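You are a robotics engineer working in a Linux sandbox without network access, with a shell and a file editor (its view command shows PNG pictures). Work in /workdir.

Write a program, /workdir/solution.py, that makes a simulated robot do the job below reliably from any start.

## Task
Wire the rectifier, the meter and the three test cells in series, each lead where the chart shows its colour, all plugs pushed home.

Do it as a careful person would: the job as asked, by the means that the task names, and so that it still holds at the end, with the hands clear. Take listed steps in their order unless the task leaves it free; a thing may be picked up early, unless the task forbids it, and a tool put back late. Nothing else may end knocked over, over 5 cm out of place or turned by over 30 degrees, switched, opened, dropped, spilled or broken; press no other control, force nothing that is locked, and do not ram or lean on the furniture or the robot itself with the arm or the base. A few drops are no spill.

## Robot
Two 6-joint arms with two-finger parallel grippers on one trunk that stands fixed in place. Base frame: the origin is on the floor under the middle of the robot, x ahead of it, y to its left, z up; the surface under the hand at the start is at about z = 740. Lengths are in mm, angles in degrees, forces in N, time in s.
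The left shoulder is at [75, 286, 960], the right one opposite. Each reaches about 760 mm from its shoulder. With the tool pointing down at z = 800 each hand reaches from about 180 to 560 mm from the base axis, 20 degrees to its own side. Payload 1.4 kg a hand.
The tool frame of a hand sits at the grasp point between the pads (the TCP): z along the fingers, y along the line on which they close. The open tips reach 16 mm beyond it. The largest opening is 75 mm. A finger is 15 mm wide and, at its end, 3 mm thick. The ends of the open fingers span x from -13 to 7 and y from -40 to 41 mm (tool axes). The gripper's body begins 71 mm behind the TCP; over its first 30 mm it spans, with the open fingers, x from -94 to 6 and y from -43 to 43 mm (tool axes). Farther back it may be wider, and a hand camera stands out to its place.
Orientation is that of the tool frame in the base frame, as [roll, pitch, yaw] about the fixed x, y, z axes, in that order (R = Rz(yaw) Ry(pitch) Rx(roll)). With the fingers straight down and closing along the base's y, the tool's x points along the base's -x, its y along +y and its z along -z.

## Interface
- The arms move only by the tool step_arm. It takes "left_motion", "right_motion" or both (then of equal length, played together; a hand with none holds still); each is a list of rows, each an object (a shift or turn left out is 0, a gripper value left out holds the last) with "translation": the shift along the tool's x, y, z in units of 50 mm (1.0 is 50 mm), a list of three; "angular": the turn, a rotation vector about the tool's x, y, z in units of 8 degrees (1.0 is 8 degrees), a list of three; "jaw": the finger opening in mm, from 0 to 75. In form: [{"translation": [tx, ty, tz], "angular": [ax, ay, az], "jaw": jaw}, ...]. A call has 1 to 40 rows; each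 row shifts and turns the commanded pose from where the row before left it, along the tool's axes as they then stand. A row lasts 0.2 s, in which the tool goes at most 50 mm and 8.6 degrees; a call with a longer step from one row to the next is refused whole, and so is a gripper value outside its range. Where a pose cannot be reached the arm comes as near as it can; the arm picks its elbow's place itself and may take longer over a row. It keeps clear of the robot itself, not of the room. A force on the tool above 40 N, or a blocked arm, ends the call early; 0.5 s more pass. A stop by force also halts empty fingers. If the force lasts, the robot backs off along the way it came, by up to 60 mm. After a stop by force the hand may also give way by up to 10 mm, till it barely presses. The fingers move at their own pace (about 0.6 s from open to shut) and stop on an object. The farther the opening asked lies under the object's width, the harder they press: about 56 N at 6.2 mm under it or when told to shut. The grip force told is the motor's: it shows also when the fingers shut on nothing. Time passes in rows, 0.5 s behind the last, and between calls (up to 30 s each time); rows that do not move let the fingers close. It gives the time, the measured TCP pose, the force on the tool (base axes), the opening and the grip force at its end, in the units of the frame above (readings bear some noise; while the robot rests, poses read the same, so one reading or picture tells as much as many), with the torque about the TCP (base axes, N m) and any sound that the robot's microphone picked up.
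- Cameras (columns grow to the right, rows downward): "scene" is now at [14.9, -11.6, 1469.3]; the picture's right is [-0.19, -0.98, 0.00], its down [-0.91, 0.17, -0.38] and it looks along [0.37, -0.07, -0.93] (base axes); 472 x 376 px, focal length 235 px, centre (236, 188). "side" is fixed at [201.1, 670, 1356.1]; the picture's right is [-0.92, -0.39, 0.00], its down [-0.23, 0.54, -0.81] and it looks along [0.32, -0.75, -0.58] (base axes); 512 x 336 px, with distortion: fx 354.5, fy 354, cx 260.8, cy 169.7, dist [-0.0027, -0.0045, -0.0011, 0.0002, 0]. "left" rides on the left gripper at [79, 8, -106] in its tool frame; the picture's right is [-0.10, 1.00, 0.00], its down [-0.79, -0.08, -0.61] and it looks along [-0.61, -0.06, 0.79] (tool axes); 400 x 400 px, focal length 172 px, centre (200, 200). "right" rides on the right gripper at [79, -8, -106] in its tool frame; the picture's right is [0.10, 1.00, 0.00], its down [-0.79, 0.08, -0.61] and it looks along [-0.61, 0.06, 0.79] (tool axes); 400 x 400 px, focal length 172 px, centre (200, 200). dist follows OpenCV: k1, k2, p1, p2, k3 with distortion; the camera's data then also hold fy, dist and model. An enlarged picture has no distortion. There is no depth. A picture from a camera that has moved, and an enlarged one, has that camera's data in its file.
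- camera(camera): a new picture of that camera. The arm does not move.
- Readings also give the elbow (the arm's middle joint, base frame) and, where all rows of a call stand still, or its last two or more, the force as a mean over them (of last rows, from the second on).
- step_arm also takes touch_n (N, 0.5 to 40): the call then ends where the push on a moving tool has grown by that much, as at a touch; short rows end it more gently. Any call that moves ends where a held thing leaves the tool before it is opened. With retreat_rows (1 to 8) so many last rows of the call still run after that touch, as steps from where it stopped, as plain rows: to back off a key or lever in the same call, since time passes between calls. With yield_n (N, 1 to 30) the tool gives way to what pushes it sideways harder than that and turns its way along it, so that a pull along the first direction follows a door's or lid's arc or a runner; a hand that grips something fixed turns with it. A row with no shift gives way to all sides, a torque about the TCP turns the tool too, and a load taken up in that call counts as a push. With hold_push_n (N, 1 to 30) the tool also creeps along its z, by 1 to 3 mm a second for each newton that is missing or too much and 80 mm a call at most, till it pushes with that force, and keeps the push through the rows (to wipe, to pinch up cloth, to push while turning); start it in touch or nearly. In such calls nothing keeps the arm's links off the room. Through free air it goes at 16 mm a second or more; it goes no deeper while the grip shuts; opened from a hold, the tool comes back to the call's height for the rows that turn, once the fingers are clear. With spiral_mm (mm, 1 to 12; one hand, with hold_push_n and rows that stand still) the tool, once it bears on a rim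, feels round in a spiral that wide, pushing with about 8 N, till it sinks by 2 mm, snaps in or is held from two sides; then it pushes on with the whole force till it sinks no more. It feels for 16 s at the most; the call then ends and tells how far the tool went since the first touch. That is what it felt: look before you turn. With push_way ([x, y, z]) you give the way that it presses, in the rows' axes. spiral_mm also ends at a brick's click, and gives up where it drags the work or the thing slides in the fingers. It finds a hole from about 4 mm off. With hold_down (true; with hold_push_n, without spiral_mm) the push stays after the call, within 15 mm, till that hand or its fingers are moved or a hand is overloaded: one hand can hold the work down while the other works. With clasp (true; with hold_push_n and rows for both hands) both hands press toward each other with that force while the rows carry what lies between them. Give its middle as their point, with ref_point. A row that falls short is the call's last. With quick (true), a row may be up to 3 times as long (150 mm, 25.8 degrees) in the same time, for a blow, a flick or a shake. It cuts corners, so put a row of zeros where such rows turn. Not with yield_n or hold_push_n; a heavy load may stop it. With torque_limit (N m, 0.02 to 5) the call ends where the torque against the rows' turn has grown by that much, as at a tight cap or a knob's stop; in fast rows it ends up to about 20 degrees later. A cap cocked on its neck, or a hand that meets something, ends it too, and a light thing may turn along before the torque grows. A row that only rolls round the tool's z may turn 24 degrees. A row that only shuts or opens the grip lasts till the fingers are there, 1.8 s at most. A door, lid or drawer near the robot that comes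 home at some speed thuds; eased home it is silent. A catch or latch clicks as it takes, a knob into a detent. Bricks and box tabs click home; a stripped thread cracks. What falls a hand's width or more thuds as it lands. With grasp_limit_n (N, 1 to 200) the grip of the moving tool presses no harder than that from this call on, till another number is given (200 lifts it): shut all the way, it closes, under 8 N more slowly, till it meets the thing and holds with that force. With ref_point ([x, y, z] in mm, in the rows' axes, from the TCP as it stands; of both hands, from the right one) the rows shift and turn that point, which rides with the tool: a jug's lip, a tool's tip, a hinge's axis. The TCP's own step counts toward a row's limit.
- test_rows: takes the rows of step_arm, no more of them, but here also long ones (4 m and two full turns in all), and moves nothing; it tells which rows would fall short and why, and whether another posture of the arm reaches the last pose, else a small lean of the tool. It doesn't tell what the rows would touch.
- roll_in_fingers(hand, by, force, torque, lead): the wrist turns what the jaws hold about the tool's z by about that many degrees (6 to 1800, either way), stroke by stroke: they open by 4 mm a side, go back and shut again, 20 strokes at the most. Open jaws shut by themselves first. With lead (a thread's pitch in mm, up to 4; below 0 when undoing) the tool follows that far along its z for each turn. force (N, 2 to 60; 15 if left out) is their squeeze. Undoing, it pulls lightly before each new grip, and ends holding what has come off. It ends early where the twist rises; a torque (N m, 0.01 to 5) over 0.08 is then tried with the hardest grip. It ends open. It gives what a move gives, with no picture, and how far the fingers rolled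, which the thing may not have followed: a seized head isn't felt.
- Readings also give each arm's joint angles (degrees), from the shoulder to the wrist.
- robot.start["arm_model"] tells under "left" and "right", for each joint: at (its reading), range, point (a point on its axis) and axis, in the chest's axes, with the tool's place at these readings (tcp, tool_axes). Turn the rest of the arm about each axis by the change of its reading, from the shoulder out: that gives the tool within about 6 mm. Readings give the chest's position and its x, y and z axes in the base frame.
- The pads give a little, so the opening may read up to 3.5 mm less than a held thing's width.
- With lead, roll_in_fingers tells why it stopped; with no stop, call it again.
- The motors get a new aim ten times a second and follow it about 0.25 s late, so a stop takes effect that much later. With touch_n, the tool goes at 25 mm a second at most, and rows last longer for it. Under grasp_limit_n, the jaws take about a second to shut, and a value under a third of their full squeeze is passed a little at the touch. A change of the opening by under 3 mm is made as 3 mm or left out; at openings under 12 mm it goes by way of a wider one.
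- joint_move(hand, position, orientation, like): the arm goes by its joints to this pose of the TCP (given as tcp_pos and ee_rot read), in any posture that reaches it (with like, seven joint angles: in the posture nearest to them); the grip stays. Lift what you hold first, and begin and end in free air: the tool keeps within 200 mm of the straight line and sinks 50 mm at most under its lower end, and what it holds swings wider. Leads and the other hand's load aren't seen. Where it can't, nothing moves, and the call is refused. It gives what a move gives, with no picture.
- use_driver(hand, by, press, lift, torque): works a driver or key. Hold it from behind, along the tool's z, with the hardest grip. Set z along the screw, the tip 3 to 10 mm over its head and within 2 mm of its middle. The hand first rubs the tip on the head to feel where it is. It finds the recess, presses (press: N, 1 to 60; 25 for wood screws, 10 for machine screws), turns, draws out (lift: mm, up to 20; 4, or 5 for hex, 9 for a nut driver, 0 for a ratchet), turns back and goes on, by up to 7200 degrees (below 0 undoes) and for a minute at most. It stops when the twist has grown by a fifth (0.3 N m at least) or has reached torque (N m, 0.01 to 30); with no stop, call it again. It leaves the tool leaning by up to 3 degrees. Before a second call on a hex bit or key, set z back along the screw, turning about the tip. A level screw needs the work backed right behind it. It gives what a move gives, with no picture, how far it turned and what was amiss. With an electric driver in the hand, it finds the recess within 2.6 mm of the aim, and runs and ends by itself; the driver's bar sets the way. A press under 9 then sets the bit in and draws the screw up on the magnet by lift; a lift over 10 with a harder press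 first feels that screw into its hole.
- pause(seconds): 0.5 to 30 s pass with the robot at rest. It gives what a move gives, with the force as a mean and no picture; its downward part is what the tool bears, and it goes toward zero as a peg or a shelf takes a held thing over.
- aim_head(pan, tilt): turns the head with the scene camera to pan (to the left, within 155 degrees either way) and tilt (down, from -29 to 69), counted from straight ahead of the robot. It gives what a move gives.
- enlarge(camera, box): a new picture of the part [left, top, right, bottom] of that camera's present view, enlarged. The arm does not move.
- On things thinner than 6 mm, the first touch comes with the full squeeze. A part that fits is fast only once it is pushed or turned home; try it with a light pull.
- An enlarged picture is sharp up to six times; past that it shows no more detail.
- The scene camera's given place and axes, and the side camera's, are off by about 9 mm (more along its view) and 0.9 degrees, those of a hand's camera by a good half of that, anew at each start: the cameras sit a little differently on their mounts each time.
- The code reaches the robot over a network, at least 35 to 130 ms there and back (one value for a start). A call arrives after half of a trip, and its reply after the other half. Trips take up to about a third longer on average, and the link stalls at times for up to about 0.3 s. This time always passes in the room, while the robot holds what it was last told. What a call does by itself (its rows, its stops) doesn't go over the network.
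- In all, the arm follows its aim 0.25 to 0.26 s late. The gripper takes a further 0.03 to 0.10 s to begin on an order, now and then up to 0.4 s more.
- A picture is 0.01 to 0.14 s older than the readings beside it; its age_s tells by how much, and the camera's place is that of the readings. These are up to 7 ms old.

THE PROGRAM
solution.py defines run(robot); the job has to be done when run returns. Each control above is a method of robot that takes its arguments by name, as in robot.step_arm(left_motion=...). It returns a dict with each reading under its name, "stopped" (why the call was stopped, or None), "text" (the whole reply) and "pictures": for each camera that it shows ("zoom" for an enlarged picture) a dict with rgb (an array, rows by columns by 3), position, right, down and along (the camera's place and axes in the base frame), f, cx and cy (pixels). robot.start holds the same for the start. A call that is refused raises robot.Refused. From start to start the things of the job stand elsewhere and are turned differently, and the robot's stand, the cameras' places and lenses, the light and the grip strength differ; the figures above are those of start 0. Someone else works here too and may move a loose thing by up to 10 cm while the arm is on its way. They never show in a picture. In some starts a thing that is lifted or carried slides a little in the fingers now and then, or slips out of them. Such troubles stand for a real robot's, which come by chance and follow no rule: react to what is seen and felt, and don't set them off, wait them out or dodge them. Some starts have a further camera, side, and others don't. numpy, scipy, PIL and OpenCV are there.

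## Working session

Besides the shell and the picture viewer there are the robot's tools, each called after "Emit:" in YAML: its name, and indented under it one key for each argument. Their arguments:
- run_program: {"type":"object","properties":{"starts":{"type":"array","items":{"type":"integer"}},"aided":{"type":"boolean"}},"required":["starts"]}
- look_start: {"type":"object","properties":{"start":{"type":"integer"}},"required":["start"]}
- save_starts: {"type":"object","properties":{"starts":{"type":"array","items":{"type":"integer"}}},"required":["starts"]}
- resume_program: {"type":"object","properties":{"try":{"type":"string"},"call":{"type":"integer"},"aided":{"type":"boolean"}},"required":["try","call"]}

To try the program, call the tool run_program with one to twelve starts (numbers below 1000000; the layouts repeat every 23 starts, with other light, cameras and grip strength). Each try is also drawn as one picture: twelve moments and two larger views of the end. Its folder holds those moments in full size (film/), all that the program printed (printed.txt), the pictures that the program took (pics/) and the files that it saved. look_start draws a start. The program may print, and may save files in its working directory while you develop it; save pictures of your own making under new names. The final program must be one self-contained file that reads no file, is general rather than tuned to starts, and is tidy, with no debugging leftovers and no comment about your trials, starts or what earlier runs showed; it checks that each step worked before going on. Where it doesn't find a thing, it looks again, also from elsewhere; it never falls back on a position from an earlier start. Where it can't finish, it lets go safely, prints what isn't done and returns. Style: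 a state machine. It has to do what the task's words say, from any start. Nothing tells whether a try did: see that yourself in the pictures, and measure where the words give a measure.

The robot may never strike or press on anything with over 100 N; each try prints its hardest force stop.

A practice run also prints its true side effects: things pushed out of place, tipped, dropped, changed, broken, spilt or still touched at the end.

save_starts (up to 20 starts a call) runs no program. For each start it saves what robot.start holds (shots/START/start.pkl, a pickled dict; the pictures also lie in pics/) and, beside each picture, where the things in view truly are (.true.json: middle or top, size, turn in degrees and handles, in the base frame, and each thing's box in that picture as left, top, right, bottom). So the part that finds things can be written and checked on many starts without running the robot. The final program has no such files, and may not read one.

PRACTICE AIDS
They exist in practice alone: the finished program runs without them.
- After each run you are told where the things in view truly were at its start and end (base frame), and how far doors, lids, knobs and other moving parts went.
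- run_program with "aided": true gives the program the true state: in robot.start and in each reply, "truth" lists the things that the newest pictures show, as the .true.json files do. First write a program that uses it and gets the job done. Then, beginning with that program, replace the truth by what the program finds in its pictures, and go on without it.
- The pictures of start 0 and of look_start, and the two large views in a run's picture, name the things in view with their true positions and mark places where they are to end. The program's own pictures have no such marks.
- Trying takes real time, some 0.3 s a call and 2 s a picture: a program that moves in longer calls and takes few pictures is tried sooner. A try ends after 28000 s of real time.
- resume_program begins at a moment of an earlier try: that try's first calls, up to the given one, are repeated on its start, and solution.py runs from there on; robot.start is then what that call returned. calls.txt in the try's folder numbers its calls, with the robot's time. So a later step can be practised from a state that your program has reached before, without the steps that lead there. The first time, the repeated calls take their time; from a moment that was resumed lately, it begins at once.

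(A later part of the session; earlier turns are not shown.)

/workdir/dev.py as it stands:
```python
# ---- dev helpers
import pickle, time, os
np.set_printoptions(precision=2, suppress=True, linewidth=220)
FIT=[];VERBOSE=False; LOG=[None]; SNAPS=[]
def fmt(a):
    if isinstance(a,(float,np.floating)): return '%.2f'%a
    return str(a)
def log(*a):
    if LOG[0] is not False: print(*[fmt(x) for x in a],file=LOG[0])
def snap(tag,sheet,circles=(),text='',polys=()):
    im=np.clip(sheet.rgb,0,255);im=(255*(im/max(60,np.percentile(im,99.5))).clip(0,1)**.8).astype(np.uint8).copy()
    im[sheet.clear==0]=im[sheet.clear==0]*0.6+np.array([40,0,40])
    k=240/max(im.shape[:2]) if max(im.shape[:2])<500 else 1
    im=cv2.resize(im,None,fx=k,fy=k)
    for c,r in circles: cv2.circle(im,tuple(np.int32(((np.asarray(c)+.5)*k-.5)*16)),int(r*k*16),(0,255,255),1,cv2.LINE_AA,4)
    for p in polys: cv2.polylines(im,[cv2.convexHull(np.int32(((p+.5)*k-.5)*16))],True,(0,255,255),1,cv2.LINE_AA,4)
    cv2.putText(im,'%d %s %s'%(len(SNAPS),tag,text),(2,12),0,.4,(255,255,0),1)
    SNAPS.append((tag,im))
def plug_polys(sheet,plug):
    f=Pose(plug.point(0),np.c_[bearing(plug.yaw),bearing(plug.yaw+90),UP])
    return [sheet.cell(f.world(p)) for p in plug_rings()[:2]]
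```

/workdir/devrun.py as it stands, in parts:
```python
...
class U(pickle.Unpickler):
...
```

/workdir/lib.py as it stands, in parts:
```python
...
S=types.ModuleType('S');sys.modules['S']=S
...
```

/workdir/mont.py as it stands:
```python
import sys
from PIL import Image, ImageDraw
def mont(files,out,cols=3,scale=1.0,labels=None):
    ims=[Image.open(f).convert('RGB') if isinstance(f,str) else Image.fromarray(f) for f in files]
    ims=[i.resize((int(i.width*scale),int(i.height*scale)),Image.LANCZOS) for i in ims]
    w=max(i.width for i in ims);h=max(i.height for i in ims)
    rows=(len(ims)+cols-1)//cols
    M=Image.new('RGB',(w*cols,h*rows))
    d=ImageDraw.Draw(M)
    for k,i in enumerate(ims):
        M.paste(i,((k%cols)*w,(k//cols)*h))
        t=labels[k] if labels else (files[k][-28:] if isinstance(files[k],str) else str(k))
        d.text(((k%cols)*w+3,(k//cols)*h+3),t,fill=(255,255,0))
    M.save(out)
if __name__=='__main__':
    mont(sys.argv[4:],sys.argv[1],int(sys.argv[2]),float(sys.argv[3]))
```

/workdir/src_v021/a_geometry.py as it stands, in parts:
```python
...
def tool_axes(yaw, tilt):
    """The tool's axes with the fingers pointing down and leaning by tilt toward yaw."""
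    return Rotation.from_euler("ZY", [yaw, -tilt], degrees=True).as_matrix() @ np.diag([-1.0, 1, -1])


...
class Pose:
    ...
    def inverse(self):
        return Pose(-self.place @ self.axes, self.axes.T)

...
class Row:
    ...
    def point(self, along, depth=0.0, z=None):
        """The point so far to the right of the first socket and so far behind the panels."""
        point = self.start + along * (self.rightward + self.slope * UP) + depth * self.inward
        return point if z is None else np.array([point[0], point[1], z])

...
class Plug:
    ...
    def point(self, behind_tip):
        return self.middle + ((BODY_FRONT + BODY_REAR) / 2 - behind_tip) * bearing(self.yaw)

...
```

View /workdir/v/a.png

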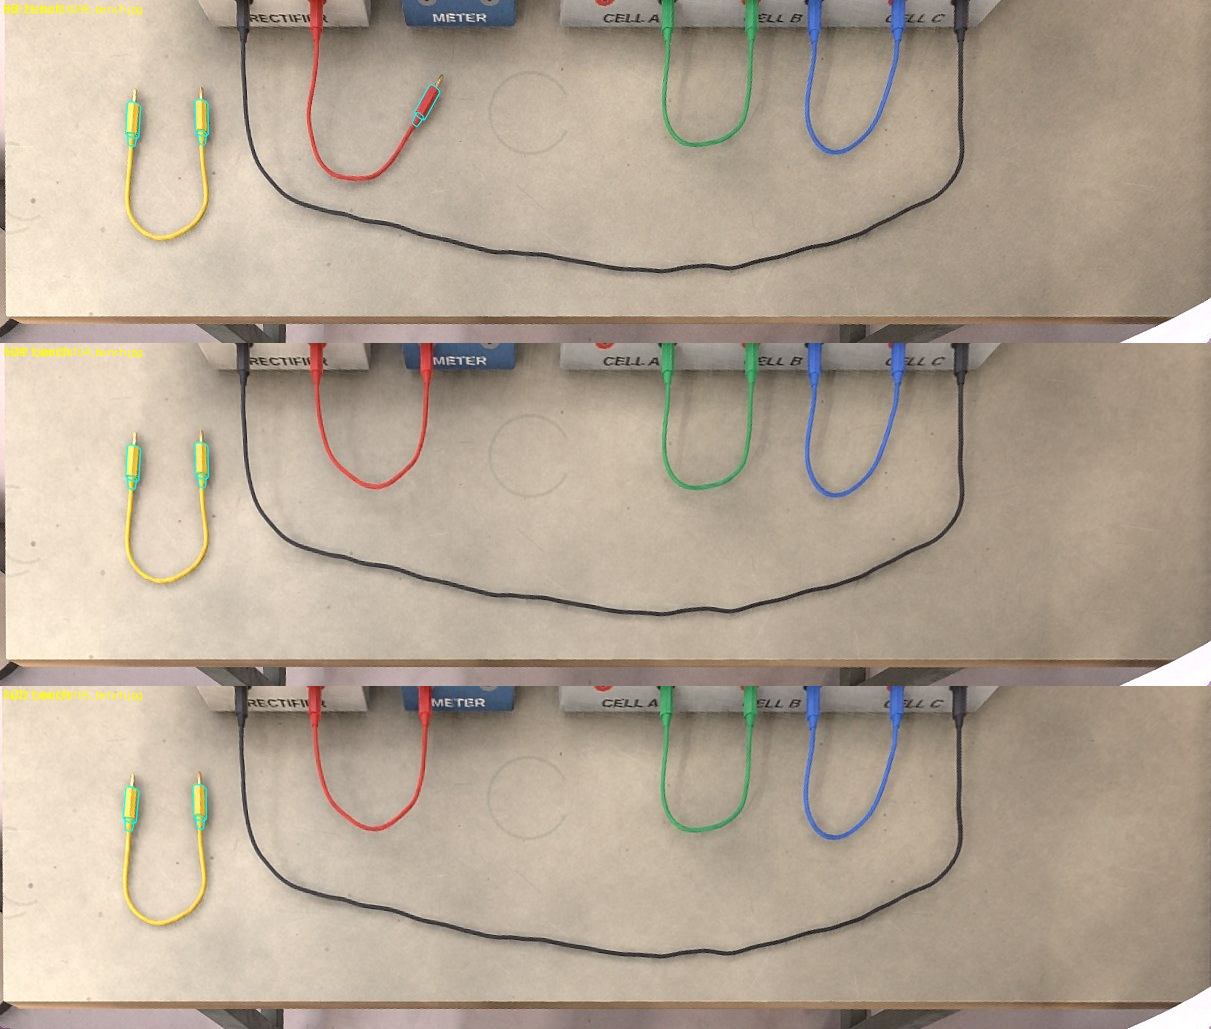

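```bash
cd /workdir && cat lib.py; ls runs/021_start3/state_* | tail -4; cat > t13.py <<'E'
import sys,io,zlib,pickle,numpy as np
from lib import S
def load(f):
    u=S.U(io.BytesIO(zlib.decompress(open(f,'rb').read())));u.robot=None
    return u.load()
job=load(sys.argv[1]);row=job.row
print(row, np.degrees(job.hands[0].chain.limits).T)
for hand in job.hands:
  print(hand.name, np.degrees(hand.offsets))
  for along in (100,150,200,240,280,345,400):
    out=[]
    for depth,z in ((-25,S.HANG_Z),(-25,S.TOUCH_Z),(-115,802),(-5,790)):
        a=hand.chain.inverse(S.Pose(row.point(along,depth,z),S.tool_axes(row.yaw,38)),hand.chain.rest)
        if a is None: out.append('none');continue
        a=a-hand.offsets;m=np.degrees(np.minimum(a-hand.chain.limits[:,0],hand.chain.limits[:,1]-a));out.append('j%d %.0f'%(m.argmin(),m.min()))
    print(along,round(row.point(along)[1]),out)
E
python3 t13.py $(ls runs/021_start3/state_* | tail -1)
```

```text
import pickle,glob,sys,numpy as np,cv2,types
S=types.ModuleType('S');sys.modules['S']=S
exec(compile(open('solution.py').read(),'solution.py','exec'),S.__dict__)
S.snap=S._snap;S.LOG[0]=False
def mkview(d):
    v=S.View.__new__(S.View);v.rgb=d['rgb'].astype(np.float32);v.clear=d['clear'].astype(np.float32)
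    v.camera=S.Pose(*d['camera']);v.tool=S.Pose(*d['tool']);v.focal=d['focal'];v.centre=d['centre'];return v
def views(pattern):
    for f in sorted(glob.glob(pattern+'/dump.pkl')):
        for r in pickle.load(open(f,'rb'))[0]:
            if r[0]=='view': yield f.split('/')[1],r[1],r[2],mkview(r[3]),S.Grip(*r[4]),r[5]
runs/021_start3/state_0615_RECOVER.pkl
runs/021_start3/state_0617_SURVEY.pkl
runs/021_start3/state_0622_RECOVER.pkl
runs/021_start3/state_0624_SURVEY.pkl
Row(start=array([562.55, 231.9 , 780.  ]), yaw=np.float64(-0.9128044098446707), slope=0.0) [[-148.  -88.    2.  -88.    2. -118.]
 [ 173.  118.  175.   88.  178.  118.]]
left [-0.82  0.17 -0.97 -2.61 -1.63 -2.52]
100 132 ['j3 19', 'j3 39', 'j2 52', 'j1 73']
150 82 ['none', 'j3 34', 'j2 59', 'j1 70']
200 32 ['none', 'j3 27', 'j4 64', 'j1 64']
240 -8 ['none', 'none', 'j4 62', 'j1 59']
280 -48 ['none', 'none', 'j4 60', 'j2 48']
345 -113 ['none', 'none', 'j3 52', 'none']
400 -168 ['none', 'none', 'j2 21', 'none']
right [-1.34 -0.81  0.13 -2.14 -1.4   1.7 ]
100 132 ['none', 'none', 'j3 44', 'none']
150 82 ['none', 'none', 'j3 57', 'none']
200 32 ['none', 'none', 'j4 60', 'j2 51']
240 -8 ['none', 'j3 18', 'j4 61', 'j1 60']
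280 -48 ['none', 'j3 29', 'j4 63', 'j1 65']
345 -113 ['j3 16', 'j3 38', 'j2 56', 'j1 72']
400 -168 ['j3 24', 'j3 42', 'j2 48', 'j1 75']
```

```bash
cd /workdir && for s in 0 9; do echo "--- $s"; grep -E "^(plan| approach| probe| back| push|  !!|TROUBLE)" runs/021_start$s/log.txt | sed -e 's/stopped in row.*hand): //' -e 's/; the commanded.*//' -e 's/cost.*//' | cut -c1-90 | paste -sd' ' | sed 's/plan/\nplan/g' | sed -e 's/  */ /g' -e "s/\['heard: snap'\] None/SNAP/g"| grep approach; done
```

```text
--- 0
plan right green [ 587. -154.] 22 -> 485.00 6 rest -1 approach [-2.52 -0.89 -1.19] probe [ 5.6 -1.68 2.95] gain 8.14 9.80 back [-11.18 1.7 0.95] approach [-1.38 -1.05 -0.63] probe [ 5.44 -1.58 2.84] gain 6.82 9.80 back [-9.06 1.19 2.27] approach [-2.22 -0.55 -2.8 ] probe [ 4.31 -1.48 0.28] gain 6.55 9.80 back [-12.04 0.78 0.13] approach [-2.16 -1.16 0.44] probe [ 1.07 -1.6 2.83] gain 3.24 9.80 back [-12.5 0.31 -0.14] approach [-3.21 0.33 -0.54] probe [ 2.87 -0.15 3.03] gain 6.09 9.80 back [-10.09 2.36 1.56] approach [ -8.14 -1.05 -10.31] !! right [] the arm was blocked probe [-16.96 -1.66 -15.06] gain -8.81 9.80 back [-9.14 1.43 3.63] push 19.00 [-8.17 -1.47 2.46] 9.80 False push 22.00 [-7.97 -1.52 2.04] 9.80 False push 22.00 [30.3 4.66 43.35] 0.00 False push 24.00 [32.54 3.99 43.4 ] 0.00 False 
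plan right green [382. -73.] 22 -> 405.00 5 rest 1 approach [ 2.44 -0.43 -0.78] probe [12.21 -1.82 1.73] gain 9.79 9.80 !! right SNAP push 19.00 [16. -3.15 1.96] 9.80 True 
plan right green [492. -78.] -21 -> 485.00 6 rest 0 approach [ 1.96 -0.69 -0.73] probe [10.3 -1.31 2.86] gain 8.36 9.90 push 19.00 [11.13 -3.09 0.72] 9.90 False !! right SNAP push 22.00 [15.17 -2.91 0.88] 9.90 True 
plan right blue [ 731. -101.] -4 -> 545.00 7 rest 1 approach [ 2.05 -1.11 -1.11] probe [11.24 -2.05 3.35] gain 9.20 9.80 push 19.00 [12.86 -2.8 -0.06] 9.80 False !! right SNAP push 22.00 [16.65 -2.68 0.29] 9.80 True 
plan right blue [636. -82.] -28 -> 625.00 8 rest 0 approach [ 3.74 0.67 -0.06] probe [11.52 0.75 2.92] gain 7.78 10.10 push 19.00 [13. -1.77 0.15] 9.90 False !! right SNAP push 22.00 [16.94 -2.97 1.58] 9.90 True 
plan left yellow [ 64. -83.] -9 -> 235.00 3 rest 1 approach [ 3.54 0.85 -0.95] probe [11.28 2.36 1.66] gain 7.71 9.80 push 19.00 [11.93 2.24 1.37] 9.80 False !! left SNAP push 22.00 [15.46 1.01 1.76] 9.80 True 
plan right yellow [328. -76.] -26 -> 345.00 4 rest 0 approach [ 3.49 -2.44 -0.84] probe [13.17 -3.92 1.63] gain 9.71 9.80 !! right SNAP push 19.00 [16.93 -2.87 2.77] 9.80 True 
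plan left red [-64. -92.] 8 -> 175.00 2 rest -1 approach [ 4.54 0.5 -0.62] probe [10.05 1.68 1.67] gain 5.49 9.80 back [-2.66 -2.11 1.49] approach [ 5.22 0.91 -0.39] probe [13.71 2.03 2.51] gain 8.47 9.80 !! left SNAP push 19.00 [16.78 1.79 0.85] 9.80 True 
plan left red [ 86. -77.] 14 -> 70.00 1 rest 0 approach [ 4.06 -0.48 -0.36] probe [14.39 1.13 1.85] gain 10.30 9.90 !! left SNAP push 19.00 [18.91 2.32 1.01] 9.90 True 
plan right black [ 683. -182.] -28 -> 685.00 9 rest 0 approach [ 4.24 0.57 -0.23] probe [13.37 -0.41 3.42] gain 9.14 10.20 push 19.00 [12.94 2.07 0.27] 10.10 False !! left SNAP push 22.00 [17.28 2.78 0.83] 9.90 True approach [ 1.79 1.93 -0.76] probe [8.47 3.11 3.8 ] gain 6.66 10.40 back [-9.5 -0.39 0.15] approach [3.4 1.36 0.02] probe [11.67 3.38 4.88] gain 8.23 10.20 push 19.00 [10.57 -1.05 1.94] 10.10 False push 22.00 [10.6 -1.02 1.9 ] 10.10 False !! right SNAP push 22.00 [13.71 -0.93 7.67] 9.70 True
--- 9
plan right green [599. -80.] -8 -> 485.00 6 rest -1 approach [ 1.21 0.34 -1.7 ] probe [ 3.87 -1.66 0.94] gain 2.72 9.80 back [-9.3 1.15 -0.76] approach [ 3.34 -0.74 -1.16] !! right [] the arm was blocked probe [ 4.17 -1.07 -2.65] gain 0.84 9.80 back [-1.63 -1.46 2.43] approach [ 3.27 -1.68 -2.66] probe [ 9.31 -4.81 -0.09] gain 6.11 9.80 back [-8.24 -0.56 -1.96] approach [ 3.32 -0.46 -0.28] probe [12.05 -3.36 3.09] gain 8.81 9.80 push 19.00 [13.34 -3.32 -0.54] 9.80 False !! right SNAP push 22.00 [17.19 -3.64 2.55] 9.80 True 
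plan right green [384. -74.] 27 -> 405.00 5 rest 0 approach [ 4.43 -0.32 -1.27] probe [14.06 -2.96 1.25] gain 9.69 10.10 !! right SNAP push 19.00 [17.94 -3.74 0.26] 10.10 True 
plan right blue [ 735. -114.] 4 -> 545.00 7 rest 1 approach [ 2.67 -0.19 -1.03] probe [ 7.77 -1.79 1.9 ] gain 5.13 9.80 back [-7.56 -0.1 0.82] approach [ 2.98 -0.31 -0.83] !! right [] the arm was blocked probe [ 7.21 -0.23 -0.91] gain 4.23 9.80 back [-1.6 6.97 7.81] approach [ 1.29 -2.03 -2.5 ] !! right [] the arm was blocked probe [ 8.84 -2.42 -2.27] gain 7.56 9.80 !! right SNAP push 19.00 [15.49 -2.49 0.35] 9.80 True 
plan right blue [636. -73.] -14 -> 625.00 8 rest 0 approach [ 1.84 0.64 -1.28] probe [10.1 -0.96 2.88] gain 8.30 9.90 !! right SNAP push 19.00 [14.88 -1.68 0.74] 9.80 True 
plan left yellow [ 39. -60.] -21 -> 235.00 3 rest 1 approach [ 1.28 1.4 -0.79] probe [8.77 3.33 2.53] gain 7.43 9.80 push 19.00 [11.62 1.54 0.79] 9.80 False !! left SNAP push 22.00 [15.61 1.38 1.4 ] 9.80 True 
plan right yellow [328. -78.] -27 -> 345.00 4 rest 0 approach [ 3.98 -0.87 0.68] probe [ 7.11 -4.47 2.74] gain 3.23 10.20 back [-7.12 -2.1 -1.69] approach [ 4.95 -0.28 -0.94] probe [16.18 -4.43 0.99] gain 11.34 10.20 !! right SNAP push 19.00 [20.25 -3.39 2.04] 10.20 True 
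plan left red [ -95. -101.] 6 -> 175.00 2 rest -1 approach [ 2.83 1.57 -0.2 ] probe [11.41 3.12 2.92] gain 8.53 9.80 !! left SNAP push 19.00 [15.12 2.37 1.12] 9.80 True 
plan right black [672. -67.] 4 -> 685.00 9 rest 0 approach [-1.96 -0.06 -0.88] probe [6.02 0.03 2.69] gain 7.98 9.80 back [-8.67 0.15 1.53] approach [-1.36 -0.28 -0.8 ] !! left [] the arm was blocked probe [4.71 0.21 0.52] gain 6.06 9.80 back [-9.51 -1.2 -0.92] approach [-1.8 -1.54 -2.38] probe [ 2.54 -1.58 1.22] gain 4.35 9.80 back [-10.87 -0.71 0.55] approach [ 0.02 -1.61 0.92] probe [ 7.4 -1.47 4.18] gain 7.38 9.80 back [-8.51 0.85 1.99] approach [ 0.63 -0.67 -0.78] probe [5.64 0.42 2.38] gain 4.98 9.80 back [-9.98 0.25 0.62] approach [-2.04 -0.22 -6.02] probe [ 0.51 -0.28 -3.68] gain 2.55 9.80 back [-12.21 0.82 -0.78] approach [ 0.61 -0.39 -3.59] !! left [] the arm was blocked probe [-3.88 -2.08 -7.88] gain -4.45 9.80 back [-4.06 1.43 3.26] approach [ 0.49 0.39 -5.46] probe [ 3.05 -1.34 -2.88] gain 2.60 9.80 back [-8.86 0.79 -2.47] TROUBLE INSERT the black plug does not go into rectifier - 
plan left red [ 90. -67.] 12 -> 70.00 1 rest 0 approach [ 3.2 0.54 -0.81] probe [6.95 0.83 1.9 ] gain 3.74 10.40 back [-5.11 -0.28 0.79] approach [ 2.7 0.06 -0.56] probe [10.42 1.03 2.52] gain 7.68 10.40 push 19.00 [11.38 2.56 -0.56] 10.40 False !! left SNAP push 22.00 [15.56 3.08 1.28] 10.20 True 
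plan right black [670. -67.] 3 -> 685.00 9 rest 0 approach [ 1.56 -0.78 -0.65] !! left [] the arm was blocked probe [ 7.45 -1.09 -0.1 ] gain 5.89 9.80 back [-4.74 1.12 3.99] approach [ 1.04 -0.65 -0.62] probe [ 9.48 -0.8 2.16] gain 8.44 9.80 push 19.00 [ 9.95 0.76 -0.9 ] 9.80 False !! left SNAP push 22.00 [13.97 1.23 -0.17] 9.80 True approach [ 0.75 1.53 -1.1 ] probe [10.19 2.2 2.24] gain 9.42 9.80 !! right SNAP push 19.00 [13.94 -2.45 -0.49] 9.80 True
```

```bash
cd /workdir && grep -E "^(plan| refind| off| grip|  grip fit| fit_grip| hole| approach| probe|calibrate)" runs/021_start0/log.txt | sed -n '4,42p' | cut -c1-210; echo; grep -E "^(plan| refind| off| grip|  grip fit| fit_grip| hole| approach| probe)" runs/021_start9/log.txt | awk '/plan left black/{f++} f==1' | head -32 | cut -c1-210
```

```text
calibrate [490.01 278.07 780.  ] -1.11 [ 0.38 -0.48  0.1   0.98 -0.36 -1.76] [-0.89 -0.65  0.83  2.79  0.73 -0.66] [2.27 1.62 0.59 1.72 1.87 0.57 0.95 0.67 2.09 0.94 1.14 1.95 0.94 1.33 0.72 1.13 0.78 1.97]
plan right blue [342. -69.] -4 -> 735.00 None rest 1 cost 2.22 tilt 38.00 skew 0 jaw 30.00
 refind shift [ 2.45 -1.94  0.  ] yaw 0.00 score 0.87 | true-est [6.3 7.5 0.5] dyaw 0 tilt 90 estpitch 0
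 refind shift [ 0.78 -0.25  0.  ] yaw 0.00 score 0.88 | true-est [5.5 7.8 0.5] dyaw 0 tilt 90 estpitch 0
 off [-0.33 -0.38 -2.14]
 grip Grip(colour='blue', tip=array([-24.82,  -0.  ,  34.47]), tilt=np.float64(38.141107828340985)) 9.80
plan right green [ 587. -154.] 22 -> 485.00 6 rest -1 cost 0.11 tilt 38.00 skew 0 jaw 30.00
 refind shift [-4.21 -3.27  0.  ] yaw 1.50 score 0.72 | true-est [16.9  7.9 -0.6] dyaw 0 tilt 90 estpitch 0
 refind shift [-2.27 -0.82  0.  ] yaw 0.00 score 0.69 | true-est [18.7  9.6 -0.6] dyaw 0 tilt 90 estpitch 0
 off [ 1.24 -1.67  2.01]
 grip Grip(colour='green', tip=array([-25.05,  -0.  ,  34.57]), tilt=np.float64(38.86789845197904)) 9.80
  grip fit [ 2.    0.25  0.4  -2.4 ] 0.65
 fit_grip [ 1.97  0.25 -0.98] tilt 38.87 41.27 score 0.65 | true-est [15.6  8.3 -0.7] dyaw 0 tilt 89 estpitch -3
 hole [-0.04 -2.06 -0.64] tip [-16.24  -0.13 -13.69] | true-est [15.6  8.3 -0.7] dyaw 0 tilt 89 estpitch -3
 hole [0.01 0.41 0.01] tip [-7.88  0.33 -0.47] | true-est [16.3  7.9  0.1] dyaw 0 tilt 92 estpitch -0
 approach [-2.52 -0.89 -1.19]
 probe [ 5.6  -1.68  2.95] gain 8.14 9.80
  grip fit [-2.   -0.25  0.6  -1.2 ] 0.65
 fit_grip [-2.01 -0.25 -0.09] tilt 41.27 42.47 score 0.65 | true-est [18.   7.8 -0.5] dyaw 0 tilt 92 estpitch -1
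 hole [-0.01 -0.34 -0.74] tip [-19.61   1.44 -11.08] | true-est [18.   7.8 -0.5] dyaw 0 tilt 92 estpitch -1
 hole [-0.02 -1.04  0.57] tip [-7.84  0.99 -0.72] | true-est [18.2  8.6 -0.5] dyaw 0 tilt 93 estpitch 0
 hole [-0.03 -1.77  0.52] tip [-7.52  0.14 -0.59] | true-est [16.9  9.4 -1.2] dyaw 0 tilt 93 estpitch 0
 hole [ 0.02  0.89 -0.78] tip [-8.63  0.18 -0.72] | true-est [17.1  9.1 -0.6] dyaw 0 tilt 93 estpitch 0
 approach [-1.38 -1.05 -0.63]
 probe [ 5.44 -1.58  2.84] gain 6.82 9.80
  grip fit [-1.   0.   0.  -0.6] 0.67
 fit_grip [-1.    0.   -0.35] tilt 42.47 43.07 score 0.67 | true-est [18.5  7.3  0.1] dyaw 0 tilt 93 estpitch -0
 hole [-0.01 -0.57 -0.79] tip [-18.08  -0.02 -11.29] | true-est [18.5  7.3  0.1] dyaw 0 tilt 93 estpitch -0
 hole [-0.03 -1.72  0.01] tip [-7.88  0.06  1.49] | true-est [18.3  9.7 -0.7] dyaw 0 tilt 93 estpitch 0
 hole [-0.01 -0.32  0.69] tip [-8.05  0.26  1.6 ] | true-est [18.5  9.3 -0.8] dyaw 1 tilt 93 estpitch 0
 approach [-2.22 -0.55 -2.8 ]
 probe [ 4.31 -1.48  0.28] gain 6.55 9.80
  grip fit [ 0.   0.   0.  -0.6] 0.66
 fit_grip [-0.    0.   -0.35] tilt 43.07 43.67 score 0.66 | true-est [18.6  6.9 -0.9] dyaw 0 tilt 93 estpitch -0
 hole [-0.01 -0.3  -0.55] tip [-18.17   1.38 -12.24] | true-est [18.6  6.9 -0.9] dyaw 0 tilt 93 estpitch -0
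 hole [-0.04 -2.04  0.2 ] tip [-7.91 -0.03 -1.86] | true-est [18.3  9.7 -0.5] dyaw 1 tilt 93 estpitch 0
 hole [-0.01 -0.36  0.26] tip [-8.57 -0.13 -2.75] | true-est [18.   9.7 -1. ] dyaw 1 tilt 93 estpitch -0
 hole [ 0.02  0.82 -0.52] tip [-7.65  0.25 -1.94] | true-est [18.1  8.7 -0.8] dyaw 1 tilt 94 estpitch 0
 approach [-2.16 -1.16  0.44]

plan left black [ -32. -167.] 16 -> 0.00 0 rest 0 cost 0.00 tilt 38.00 skew 0 jaw 30.00
plan right black [672. -67.] 4 -> 685.00 9 rest 0 cost 0.00 tilt 38.00 skew 0 jaw 30.00
 refind shift [-2.8   1.73  0.  ] yaw 0.00 score 0.91 | true-est [3.8 7.2 1. ] dyaw 2 tilt 90 estpitch 0
 refind shift [-1.31 -0.06  0.  ] yaw 0.00 score 0.91 | true-est [5.  7.6 1. ] dyaw 2 tilt 90 estpitch 0
 off [0.38 0.66 1.24]
 grip Grip(colour='black', tip=array([-24.95,   0.  ,  34.74]), tilt=np.float64(39.08937948833037)) 9.80
 refind shift [-1.35 -0.09  0.  ] yaw 0.00 score 0.77 | true-est [21.  11.4 -0.1] dyaw 0 tilt 90 estpitch 0
 refind shift [-1.36 -0.11  0.  ] yaw 0.00 score 0.84 | true-est [22.4 11.7 -0.1] dyaw 0 tilt 90 estpitch 0
 off [-0.21 -0.54  1.73]
 grip Grip(colour='black', tip=array([-24.07,  -0.  ,  33.44]), tilt=np.float64(38.3748973800007)) 9.90
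  grip fit [ 0.   0.   0.2 -1.2] 0.85
 fit_grip [-0.01  0.   -0.49] tilt 39.09 40.29 score 0.85 | true-est [ 5.2 10.   0.6] dyaw 2 tilt 90 estpitch -1
 hole [ 0.04  1.71 -1.12] tip [-18.7    0.41 -13.26] | true-est [ 5.2 10.   0.6] dyaw 2 tilt 90 estpitch -1
 hole [ 0.04  1.54 -0.06] tip [-8.02  0.   -0.11] | true-est [4.5 8.7 0.2] dyaw 3 tilt 91 estpitch 0
 hole [0.   0.09 0.16] tip [-8.77  0.85 -0.28] | true-est [5.2 8.4 0.4] dyaw 3 tilt 91 estpitch -0
 approach [-1.96 -0.06 -0.88]
 probe [6.02 0.03 2.69] gain 7.98 9.80
  grip fit [ 0.   0.   0.  -0.6] 0.85
 fit_grip [-0.    0.   -0.35] tilt 40.29 40.89 score 0.85 | true-est [ 5.  10.3  0.5] dyaw 3 tilt 91 estpitch -1
 hole [ 0.03  1.24 -1.06] tip [-17.42   1.1  -11.74] | true-est [ 5.  10.3  0.5] dyaw 3 tilt 91 estpitch -1
 hole [ 0.02  0.6  -0.26] tip [-8.6   0.4  -0.67] | true-est [5.1 9.7 0.7] dyaw 4 tilt 91 estpitch 0
 approach [-1.36 -0.28 -0.8 ]
 probe [4.71 0.21 0.52] gain 6.06 9.80
  grip fit [ 0.   0.   0.  -0.6] 0.84
 fit_grip [-0.    0.   -0.35] tilt 40.89 41.49 score 0.84 | true-est [5.3 9.7 0.3] dyaw 3 tilt 91 estpitch -1
 hole [ 0.05  1.88 -0.9 ] tip [-18.75  -0.53 -13.65] | true-est [5.3 9.7 0.3] dyaw 3 tilt 91 estpitch -1
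 hole [ 0.05  1.79 -0.23] tip [-8.01  0.29  1.71] | true-est [5.5 8.2 0.2] dyaw 4 tilt 92 estpitch 0
 hole [-0.01 -0.21 -0.4 ] tip [-8.09  0.59  1.92] | true-est [4.5 8.2 0.2] dyaw 3 tilt 92 estpitch 0
 approach [-1.8  -1.54 -2.38]
 probe [ 2.54 -1.58  1.22] gain 4.35 9.80
  grip fit [ 0.   0.  -0.2 -0.6] 0.83
 fit_grip [-0.    0.   -0.55] tilt 41.49 42.09 score 0.83 | true-est [5.6 9.8 1. ] dyaw 3 tilt 91 estpitch -1
```

```bash
cd /workdir && for s in 0 1 3 9; do echo "--- $s"; grep calibrate runs/021_start$s/log.txt | tail -1 | cut -c1-50; awk '/^plan/{p=$2" "$3} /^ refind/{r=$0} /^ hole/{h=$0} /^ approach/{if(!(p==lp && 0)){sub(/.*true-est/,"",r); sub(/dyaw.*/,"",r); sub(/.*true-est/,"",h); print p, "refind", r, "near", h, $0}}' runs/021_start$s/log.txt | cut -c1-140 | awk '{k=$1$2$4$5$6; if(k!=l)print; l=k}' | sed 's/  */ /g'; done
```

```text
--- 0
calibrate [490.01 278.07 780.  ] -1.11 [ 0.38 -0.4
right green refind [18.7 9.6 -0.6] near [16.3 7.9 0.1] dyaw 0 tilt 92 estpitch -0 approach [-2.52 -0.89 -1.19]
right green refind [9.1 6.5 0.4] near [ 9.8 8.6 -0.6] dyaw 1 tilt 91 estpitch 0 approach [ 2.44 -0.43 -0.78]
right green refind [12.7 8.1 0.2] near [12.3 8.3 0.3] dyaw 1 tilt 91 estpitch 0 approach [ 1.96 -0.69 -0.73]
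right blue refind [15.6 8.2 0.2] near [11.4 7.4 1.5] dyaw 0 tilt 90 estpitch 0 approach [ 2.05 -1.11 -1.11]
right blue refind [14.2 8.5 0.4] near [13.6 8.5 1.1] dyaw 0 tilt 90 estpitch -0 approach [ 3.74 0.67 -0.06]
left yellow refind [ 4.7 2.2 -0.1] near [ 6.5 4.4 -1.9] dyaw 2 tilt 92 estpitch 0 approach [ 3.54 0.85 -0.95]
right yellow refind [3.9 8.9 0.8] near [ 9.4 6.2 -0.5] dyaw 1 tilt 91 estpitch 0 approach [ 3.49 -2.44 -0.84]
left red refind [2.4 0.8 0.1] near [ 3.9 4.4 -1.4] dyaw 2 tilt 90 estpitch -0 approach [ 4.54 0.5 -0.62]
left red refind [4.4 4.3 0.4] near [0.8 4. 0.9] dyaw 2 tilt 90 estpitch 0 approach [ 4.06 -0.48 -0.36]
right black refind [17.5 5.7 -1. ] near [1. 2.3 1. ] dyaw 2 tilt 90 estpitch 0 approach [ 4.24 0.57 -0.23]
--- 1
calibrate [483.63 225.59 780.  ] -1.23 [-0.17  0.9
right black refind [24.4 7. 0.5] near [6.5 3.9 0.8] dyaw 1 tilt 90 estpitch 0 approach [ 4.03 -0.18 -0.89]
right green refind [20.4 5.5 0.3] near [16.8 9.9 -0. ] dyaw 1 tilt 91 estpitch -0 approach [ 4.27 -0.45 -0.38]
right green refind [21.8 8.2 -0.2] near [15.5 9.8 0.6] dyaw 0 tilt 90 estpitch -0 approach [ 4.89 -0.79 -1.27]
right blue refind [22.3 8.1 0.3] near [20.6 11.2 0.6] dyaw 0 tilt 91 estpitch 0 approach [ 3.47 0.62 -0.64]
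right blue refind [25.3 8.4 -0.4] near [21.8 9.4 0. ] dyaw 0 tilt 91 estpitch 0 approach [ 3.2 0.52 -0.6 ]
left red refind [11. 9.6 0.2] near [7.5 6.3 0.9] dyaw 1 tilt 90 estpitch 0 approach [ 3.96 0.32 -0.81]
left red refind [11.5 8.6 -0.5] near [12.3 7.6 -0.6] dyaw 1 tilt 91 estpitch -0 approach [ 3.64 1.71 -0.36]
right yellow refind [9.6 8.2 0.2] near [15.5 9.4 -1.2] dyaw 0 tilt 91 estpitch 0 approach [ 3.35 -0.81 -0.66]
right yellow refind [11.3 5.8 -1. ] near [11.8 8.4 -3.1] dyaw 1 tilt 90 estpitch 0 approach [ 4.22 -1.27 -0.22]
--- 3
calibrate [562.55 231.9  780.  ] -0.91 [-0.82  0.1
right black refind [-6.5 3.1 0.5] near [-17. -2.3 0.6] dyaw 2 tilt 91 estpitch -0 approach [-0.13 0.12 0.68]
right green refind [-10.5 3.3 0.6] near [-13. 2.8 -1.5] dyaw -0 tilt 92 estpitch 0 approach [ 3.11 -1.19 0.07]
right green refind [-11.7 4.5 0.6] near [-13.1 4.7 -0.2] dyaw -0 tilt 91 estpitch 0 approach [ 3.65 -0.3 -0.45]
right blue refind [-9. 7.3 0.1] near [-11.9 4.6 0.2] dyaw 0 tilt 91 estpitch 0 approach [3.39 0.57 0.05]
right blue refind [-6.9 4.9 -1. ] near [-7.6 6.4 -1.4] dyaw 1 tilt 91 estpitch -0 approach [-1.18 1.33 0.09]
left red refind [-20.2 2.6 -0. ] near [-17.8 -1.7 0.2] dyaw 1 tilt 92 estpitch 0 approach [1.78 0.4 0.01]
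left red refind [-20.6 1.4 -0.5] near [-19.4 0. -0.7] dyaw 1 tilt 91 estpitch 0 approach [4.3 0.52 0.06]
--- 9
calibrate [540.45 321.87 780.  ] -1.51 [-0.16  0.2
right green refind [20.5 10.7 -0.1] near [13.3 11.5 -0.4] dyaw 1 tilt 91 estpitch -0 approach [ 1.21 0.34 -1.7 ]
right green refind [8. 7.1 0.7] near [10.7 13.7 -0.5] dyaw 1 tilt 91 estpitch 0 approach [ 4.43 -0.32 -1.27]
right blue refind [25.3 11.2 -0.2] near [16.1 14.1 -0.4] dyaw 3 tilt 91 estpitch -0 approach [ 2.67 -0.19 -1.03]
right blue refind [20.2 11.3 0.6] near [19.1 13.3 1. ] dyaw 2 tilt 91 estpitch 0 approach [ 1.84 0.64 -1.28]
left yellow refind [ 5.9 10.1 -0.3] near [ 8.4 11.3 -0.1] dyaw 3 tilt 91 estpitch 0 approach [ 1.28 1.4 -0.79]
right yellow refind [ 3.5 13.8 1.2] near [ 7.6 11.9 -2.2] dyaw 2 tilt 90 estpitch 0 approach [ 3.98 -0.87 0.68]
left red refind [5. 7.5 0.4] near [ 8. 11. 0.1] dyaw 3 tilt 91 estpitch -0 approach [ 2.83 1.57 -0.2 ]
right black refind [22.4 11.7 -0.1] near [5.2 8.4 0.4] dyaw 3 tilt 91 estpitch -0 approach [-1.96 -0.06 -0.88]
left red refind [ 3.8 10.9 1.6] near [3.5 9.2 0.4] dyaw 1 tilt 91 estpitch -0 approach [ 3.2 0.54 -0.81]
right black refind [21.5 11.9 0.8] near [4.2 9.6 1.2] dyaw 3 tilt 92 estpitch 0 approach [ 1.56 -0.78 -0.65]
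```

```bash
cd /workdir && python3 mont.py v/a.png 10 1 $(ls runs/021_start0/*plug.jpg | head -20) $(ls runs/021_start9/*plug.jpg | head -20)
```

```text
(no output)
```

View /workdir/v/a.png

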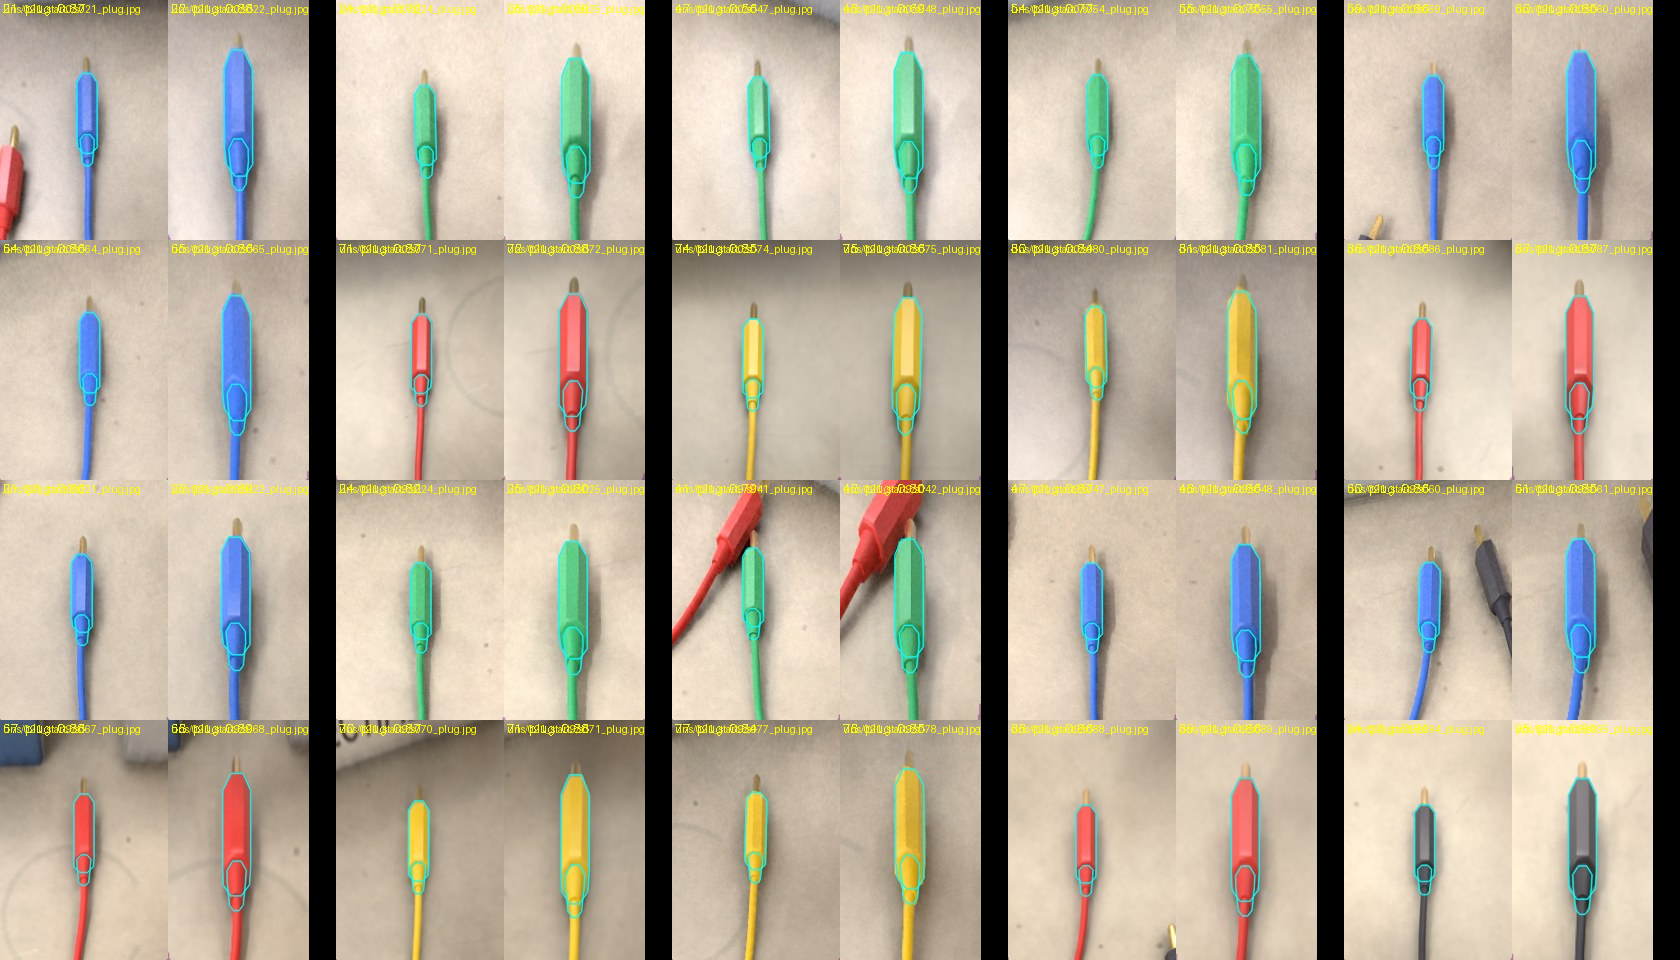

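```bash
cd /workdir && grep -E "^(bench| on table|  test|plan)" runs/021_start0/log.txt | sed -e "s/('\(red\|green\|blue\|yellow\)'[^)]*)//g" | cut -c1-200 | awk '/^  test/{n++; if(n>6)next} {print}' | head -50; python3 mont.py v/a.png 1 1 $(ls runs/021_start0/*bench.jpg | sed -n '1p;7p;9p')
```

```text
bench unseen set()         ('black', [683, -182], -28, 0.87)
plan right blue [342. -69.] -4 -> 735.00 None rest 1 cost 2.22 tilt 38.00 skew 0 jaw 30.00
bench unseen set()         ('black', [683, -182], -28, 0.88)
  test right [ 291.95 -233.56  745.16] right hand would fall short: row 2, 3, 4 (row 2: the arm would meet the robot's body; short by 41.0 mm and 0.0 degrees; no clear posture reaches the last pose fr
plan right green [ 587. -154.] 22 -> 485.00 6 rest -1 cost 0.11 tilt 38.00 skew 0 jaw 30.00
bench unseen {6}         ('black', [683, -182], -28, 0.87)
plan right green [382. -73.] 22 -> 405.00 5 rest 1 cost 0.00 tilt 38.00 skew 0 jaw 30.00
bench unseen {6}        ('black', [683, -182], -28, 0.88)
plan right green [492. -78.] -21 -> 485.00 6 rest 0 cost 1.14 tilt 38.00 skew 0 jaw 30.00
bench unseen set()       ('black', [683, -182], -28, 0.88)
plan right blue [ 731. -101.] -4 -> 545.00 7 rest 1 cost 0.00 tilt 38.00 skew 0 jaw 30.00
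bench unseen set()      ('black', [683, -182], -28, 0.87)
plan right blue [636. -82.] -28 -> 625.00 8 rest 0 cost 0.68 tilt 38.00 skew 0 jaw 30.00
bench unseen set()     ('black', [683, -181], -28, 0.87)
plan left red [218. -88.] -12 -> -140.00 None rest 1 cost 2.67 tilt 38.00 skew 0 jaw 30.00
bench unseen set()     ('black', [683, -182], -28, 0.88)
plan left yellow [ 64. -83.] -9 -> 235.00 3 rest 1 cost 0.00 tilt 38.00 skew 0 jaw 30.00
bench unseen set()    ('black', [683, -182], -28, 0.88) ('black', [222, -16], 9, np.float32(0.35))
 on table 0.27
  test right [ 292.97 -399.63  745.33] right hand would fall short: row 2, 3, 4 (row 2: the arm would meet the robot's body; short by 44.0 mm and 0.0 degrees; no clear posture reaches the last pose fr
  test right [ 292.28 -401.3   745.33] right hand would fall short: row 2, 3, 4 (row 2: the arm would meet the robot's body; short by 49.0 mm and 0.0 degrees; no clear posture reaches the last pose fr
  test right [ 294.   -398.12  745.33] right hand would fall short: row 2, 3, 4 (row 2: the arm would meet the robot's body; short by 40.0 mm and 0.0 degrees; another posture of the arm reaches the la
  test right [ 294.   -400.18  745.34] right hand would fall short: row 2, 3, 4 (row 2: the arm would meet the robot's body; short by 36.0 mm and 0.0 degrees; no clear posture reaches the last pose fr
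  test right [ 293.01 -397.27  745.32] right hand would fall short: row 2, 3, 4 (row 2: the arm would meet the robot's body; short by 50.0 mm and 0.0 degrees; another posture of the arm reaches the la
plan right black [ 683. -182.] -28 -> 685.00 9 rest 0 cost 2.25 tilt 38.00 skew -24 jaw 30.00
plan right yellow [328. -76.] -26 -> 345.00 4 rest 0 cost 0.23 tilt 38.00 skew 0 jaw 30.00
bench unseen set()   ('black', [683, -182], -28, 0.88) ('black', [222, -16], 10, np.float32(0.35))
 on table 0.21
plan right black [ 683. -182.] -28 -> 685.00 9 rest 0 cost 2.25 tilt 38.00 skew -24 jaw 30.00
plan left red [-64. -92.] 8 -> 175.00 2 rest -1 cost 0.00 tilt 38.00 skew 0 jaw 30.00
bench unseen set()  ('black', [683, -182], -28, 0.87)
plan left red [ 86. -77.] 14 -> 70.00 1 rest 0 cost 0.00 tilt 38.00 skew 0 jaw 30.00
bench unseen set() ('black', [683, -182], -28, 0.88) ('black', [28, -194], 32, np.float32(0.36))
 on table 0.29
plan left black [  28. -194.] 32 -> 0.00 0 rest 0 cost 2.25 tilt 38.00 skew 24 jaw 30.00
plan right black [ 683. -182.] -28 -> 685.00 9 rest 0 cost 2.25 tilt 38.00 skew -24 jaw 30.00
bench unseen set()
```

View /workdir/v/a.png

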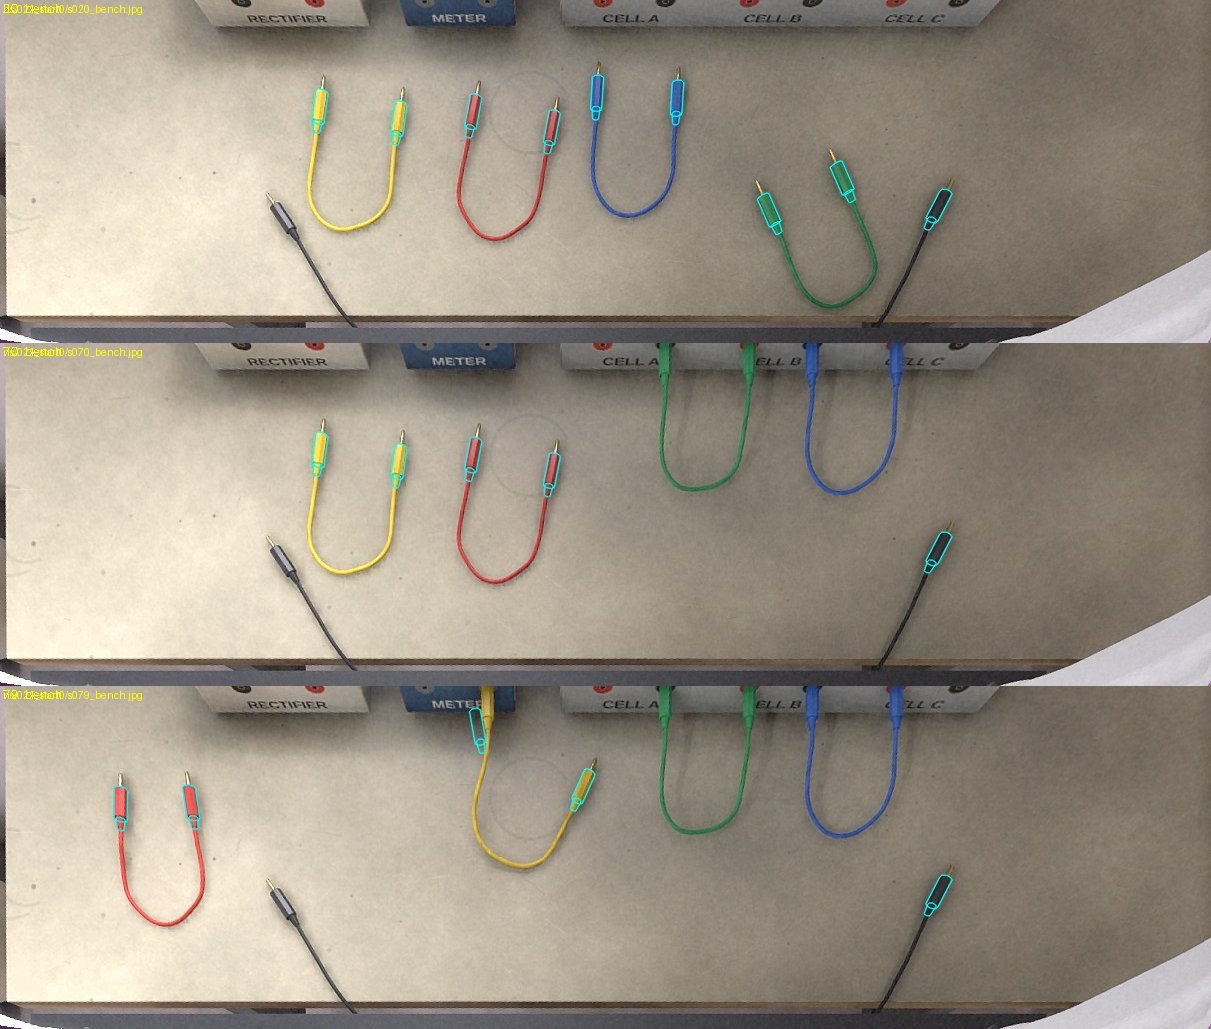

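```bash
cd /workdir && cat t8.py; ls runs/021_start0/pics | head -70 | tr '\n' ' '; cat runs/021_start0/pics/$(ls runs/021_start0/pics | grep json | sed -n 5p)
```

```text
exec(open('src/a_geometry.py').read()+open('src/b_vision.py').read()+open('dev.py').read())
from mont import mont
import glob,sys
LOG[0]=False
for d in sorted(glob.glob('runs/014_*'))+sorted(glob.glob('runs/012_*')):
    L,am,T=pickle.load(open(d+'/log.pkl','rb'));t=time.time()
    views=[View(L[i][3]) for i in (1,2,3)]
    row=find_row(views,Row(np.array([520.,260,SOCKET_Z]),0.));t1=time.time()
    w=read_wiring(View(L[4][3]),row);t2=time.time()
    assert w=={'red':(1,2),'yellow':(3,4),'green':(5,6),'blue':(7,8),'black':(0,9)},w
    tp=[x for x in T if x['name'].endswith('plug')]
    true=Row(row.start+UP*(SOCKET_Z-row.start[2]),0.)
    for v in views: v.camera=true.frame()@row.frame().inverse()@v.camera
    row=true
    sheet=Sheet(views,row.point(342,-150,TABLE_Z+LYING_HEIGHT),row.rightward,-row.inward,(1200,340),1.0)
    al,dp=row.measure(sheet.place(np.stack(np.meshgrid(np.arange(sheet.rgb.shape[1]),np.arange(sheet.rgb.shape[0])),-1)))
    allowed=(dp<-12)&(dp>-285)&(al>-235)&(al<935)
    out=[]
    for c in COLOURS:
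        F=PlugFinder(sheet,c,1.0);ps=F.search(allowed)
        tr=[x for x in tp if x['name']==c+' plug']
        s=c[:3]+':'
        for p in ps[:4]:
            best=min(tr,key=lambda x:np.linalg.norm(np.array(x['centre'])[:2]-p.point(28)[:2]))
            e=p.point(28)[:2]-np.array(best['centre'])[:2]
            fill=cv2.remap(F.stain,np.float32(sheet.cell(p.frame.world([[[-b,l,0] for b in range(22,56,4)] for l in(-3,0,3)]))),None,1).mean(1).min()
            s+=' %.2f/%.1f'%(p.score,fill)+('' if np.linalg.norm(e)<30 and abs(wrapped(p.yaw-best['yaw']-90))<10 else '!(%d,%d)'%row.measure(p.middle))
        out.append(s+' A%d'%((F.stain>.4)&allowed).sum())
    print(d[9:],'%.1f %.1f %.1f'%(t1-t,t2-t1,time.time()-t2),' | '.join(out))
000_left.json 000_left.png 000_right.json 000_right.png 000_scene.json 000_scene.png 000_side.json 000_side.png 003_zoom.json 003_zoom.png 006_zoom.json 006_zoom.png 011_zoom.json 011_zoom.png 013_zoom.json 013_zoom.png 017_scene.json 017_scene.png 018_zoom.json 018_zoom.png 019_zoom.json 019_zoom.png 020_zoom.json 020_zoom.png 024_zoom.json 024_zoom.png 027_zoom.json 027_zoom.png 031_zoom.json 031_zoom.png 034_zoom.json 034_zoom.png 038_zoom.json 038_zoom.png 041_zoom.json 041_zoom.png 045_zoom.json 045_zoom.png 048_zoom.json 048_zoom.png 052_zoom.json 052_zoom.png 057_zoom.json 057_zoom.png 060_zoom.json 060_zoom.png 064_zoom.json 064_zoom.png 067_zoom.json 067_zoom.png 071_zoom.json 071_zoom.png 074_zoom.json 074_zoom.png 078_zoom.json 078_zoom.png 081_zoom.json 081_zoom.png 085_zoom.json 085_zoom.png 087_zoom.json 087_zoom.png 088_zoom.json 088_zoom.png 089_zoom.json 089_zoom.png 090_zoom.json 090_zoom.png 092_zoom.json 092_zoom.png {"position": [219.1, 308.3, 1036.4], "right": [0.0941, 0.9956, 0.0102], "down": [0.7847, -0.0805, 0.6147],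 "along": [0.6127, -0.0498, -0.7888], "f": 574.5, "cx": 200.0, "cy": 233.3, "age_s": 0.042}
```

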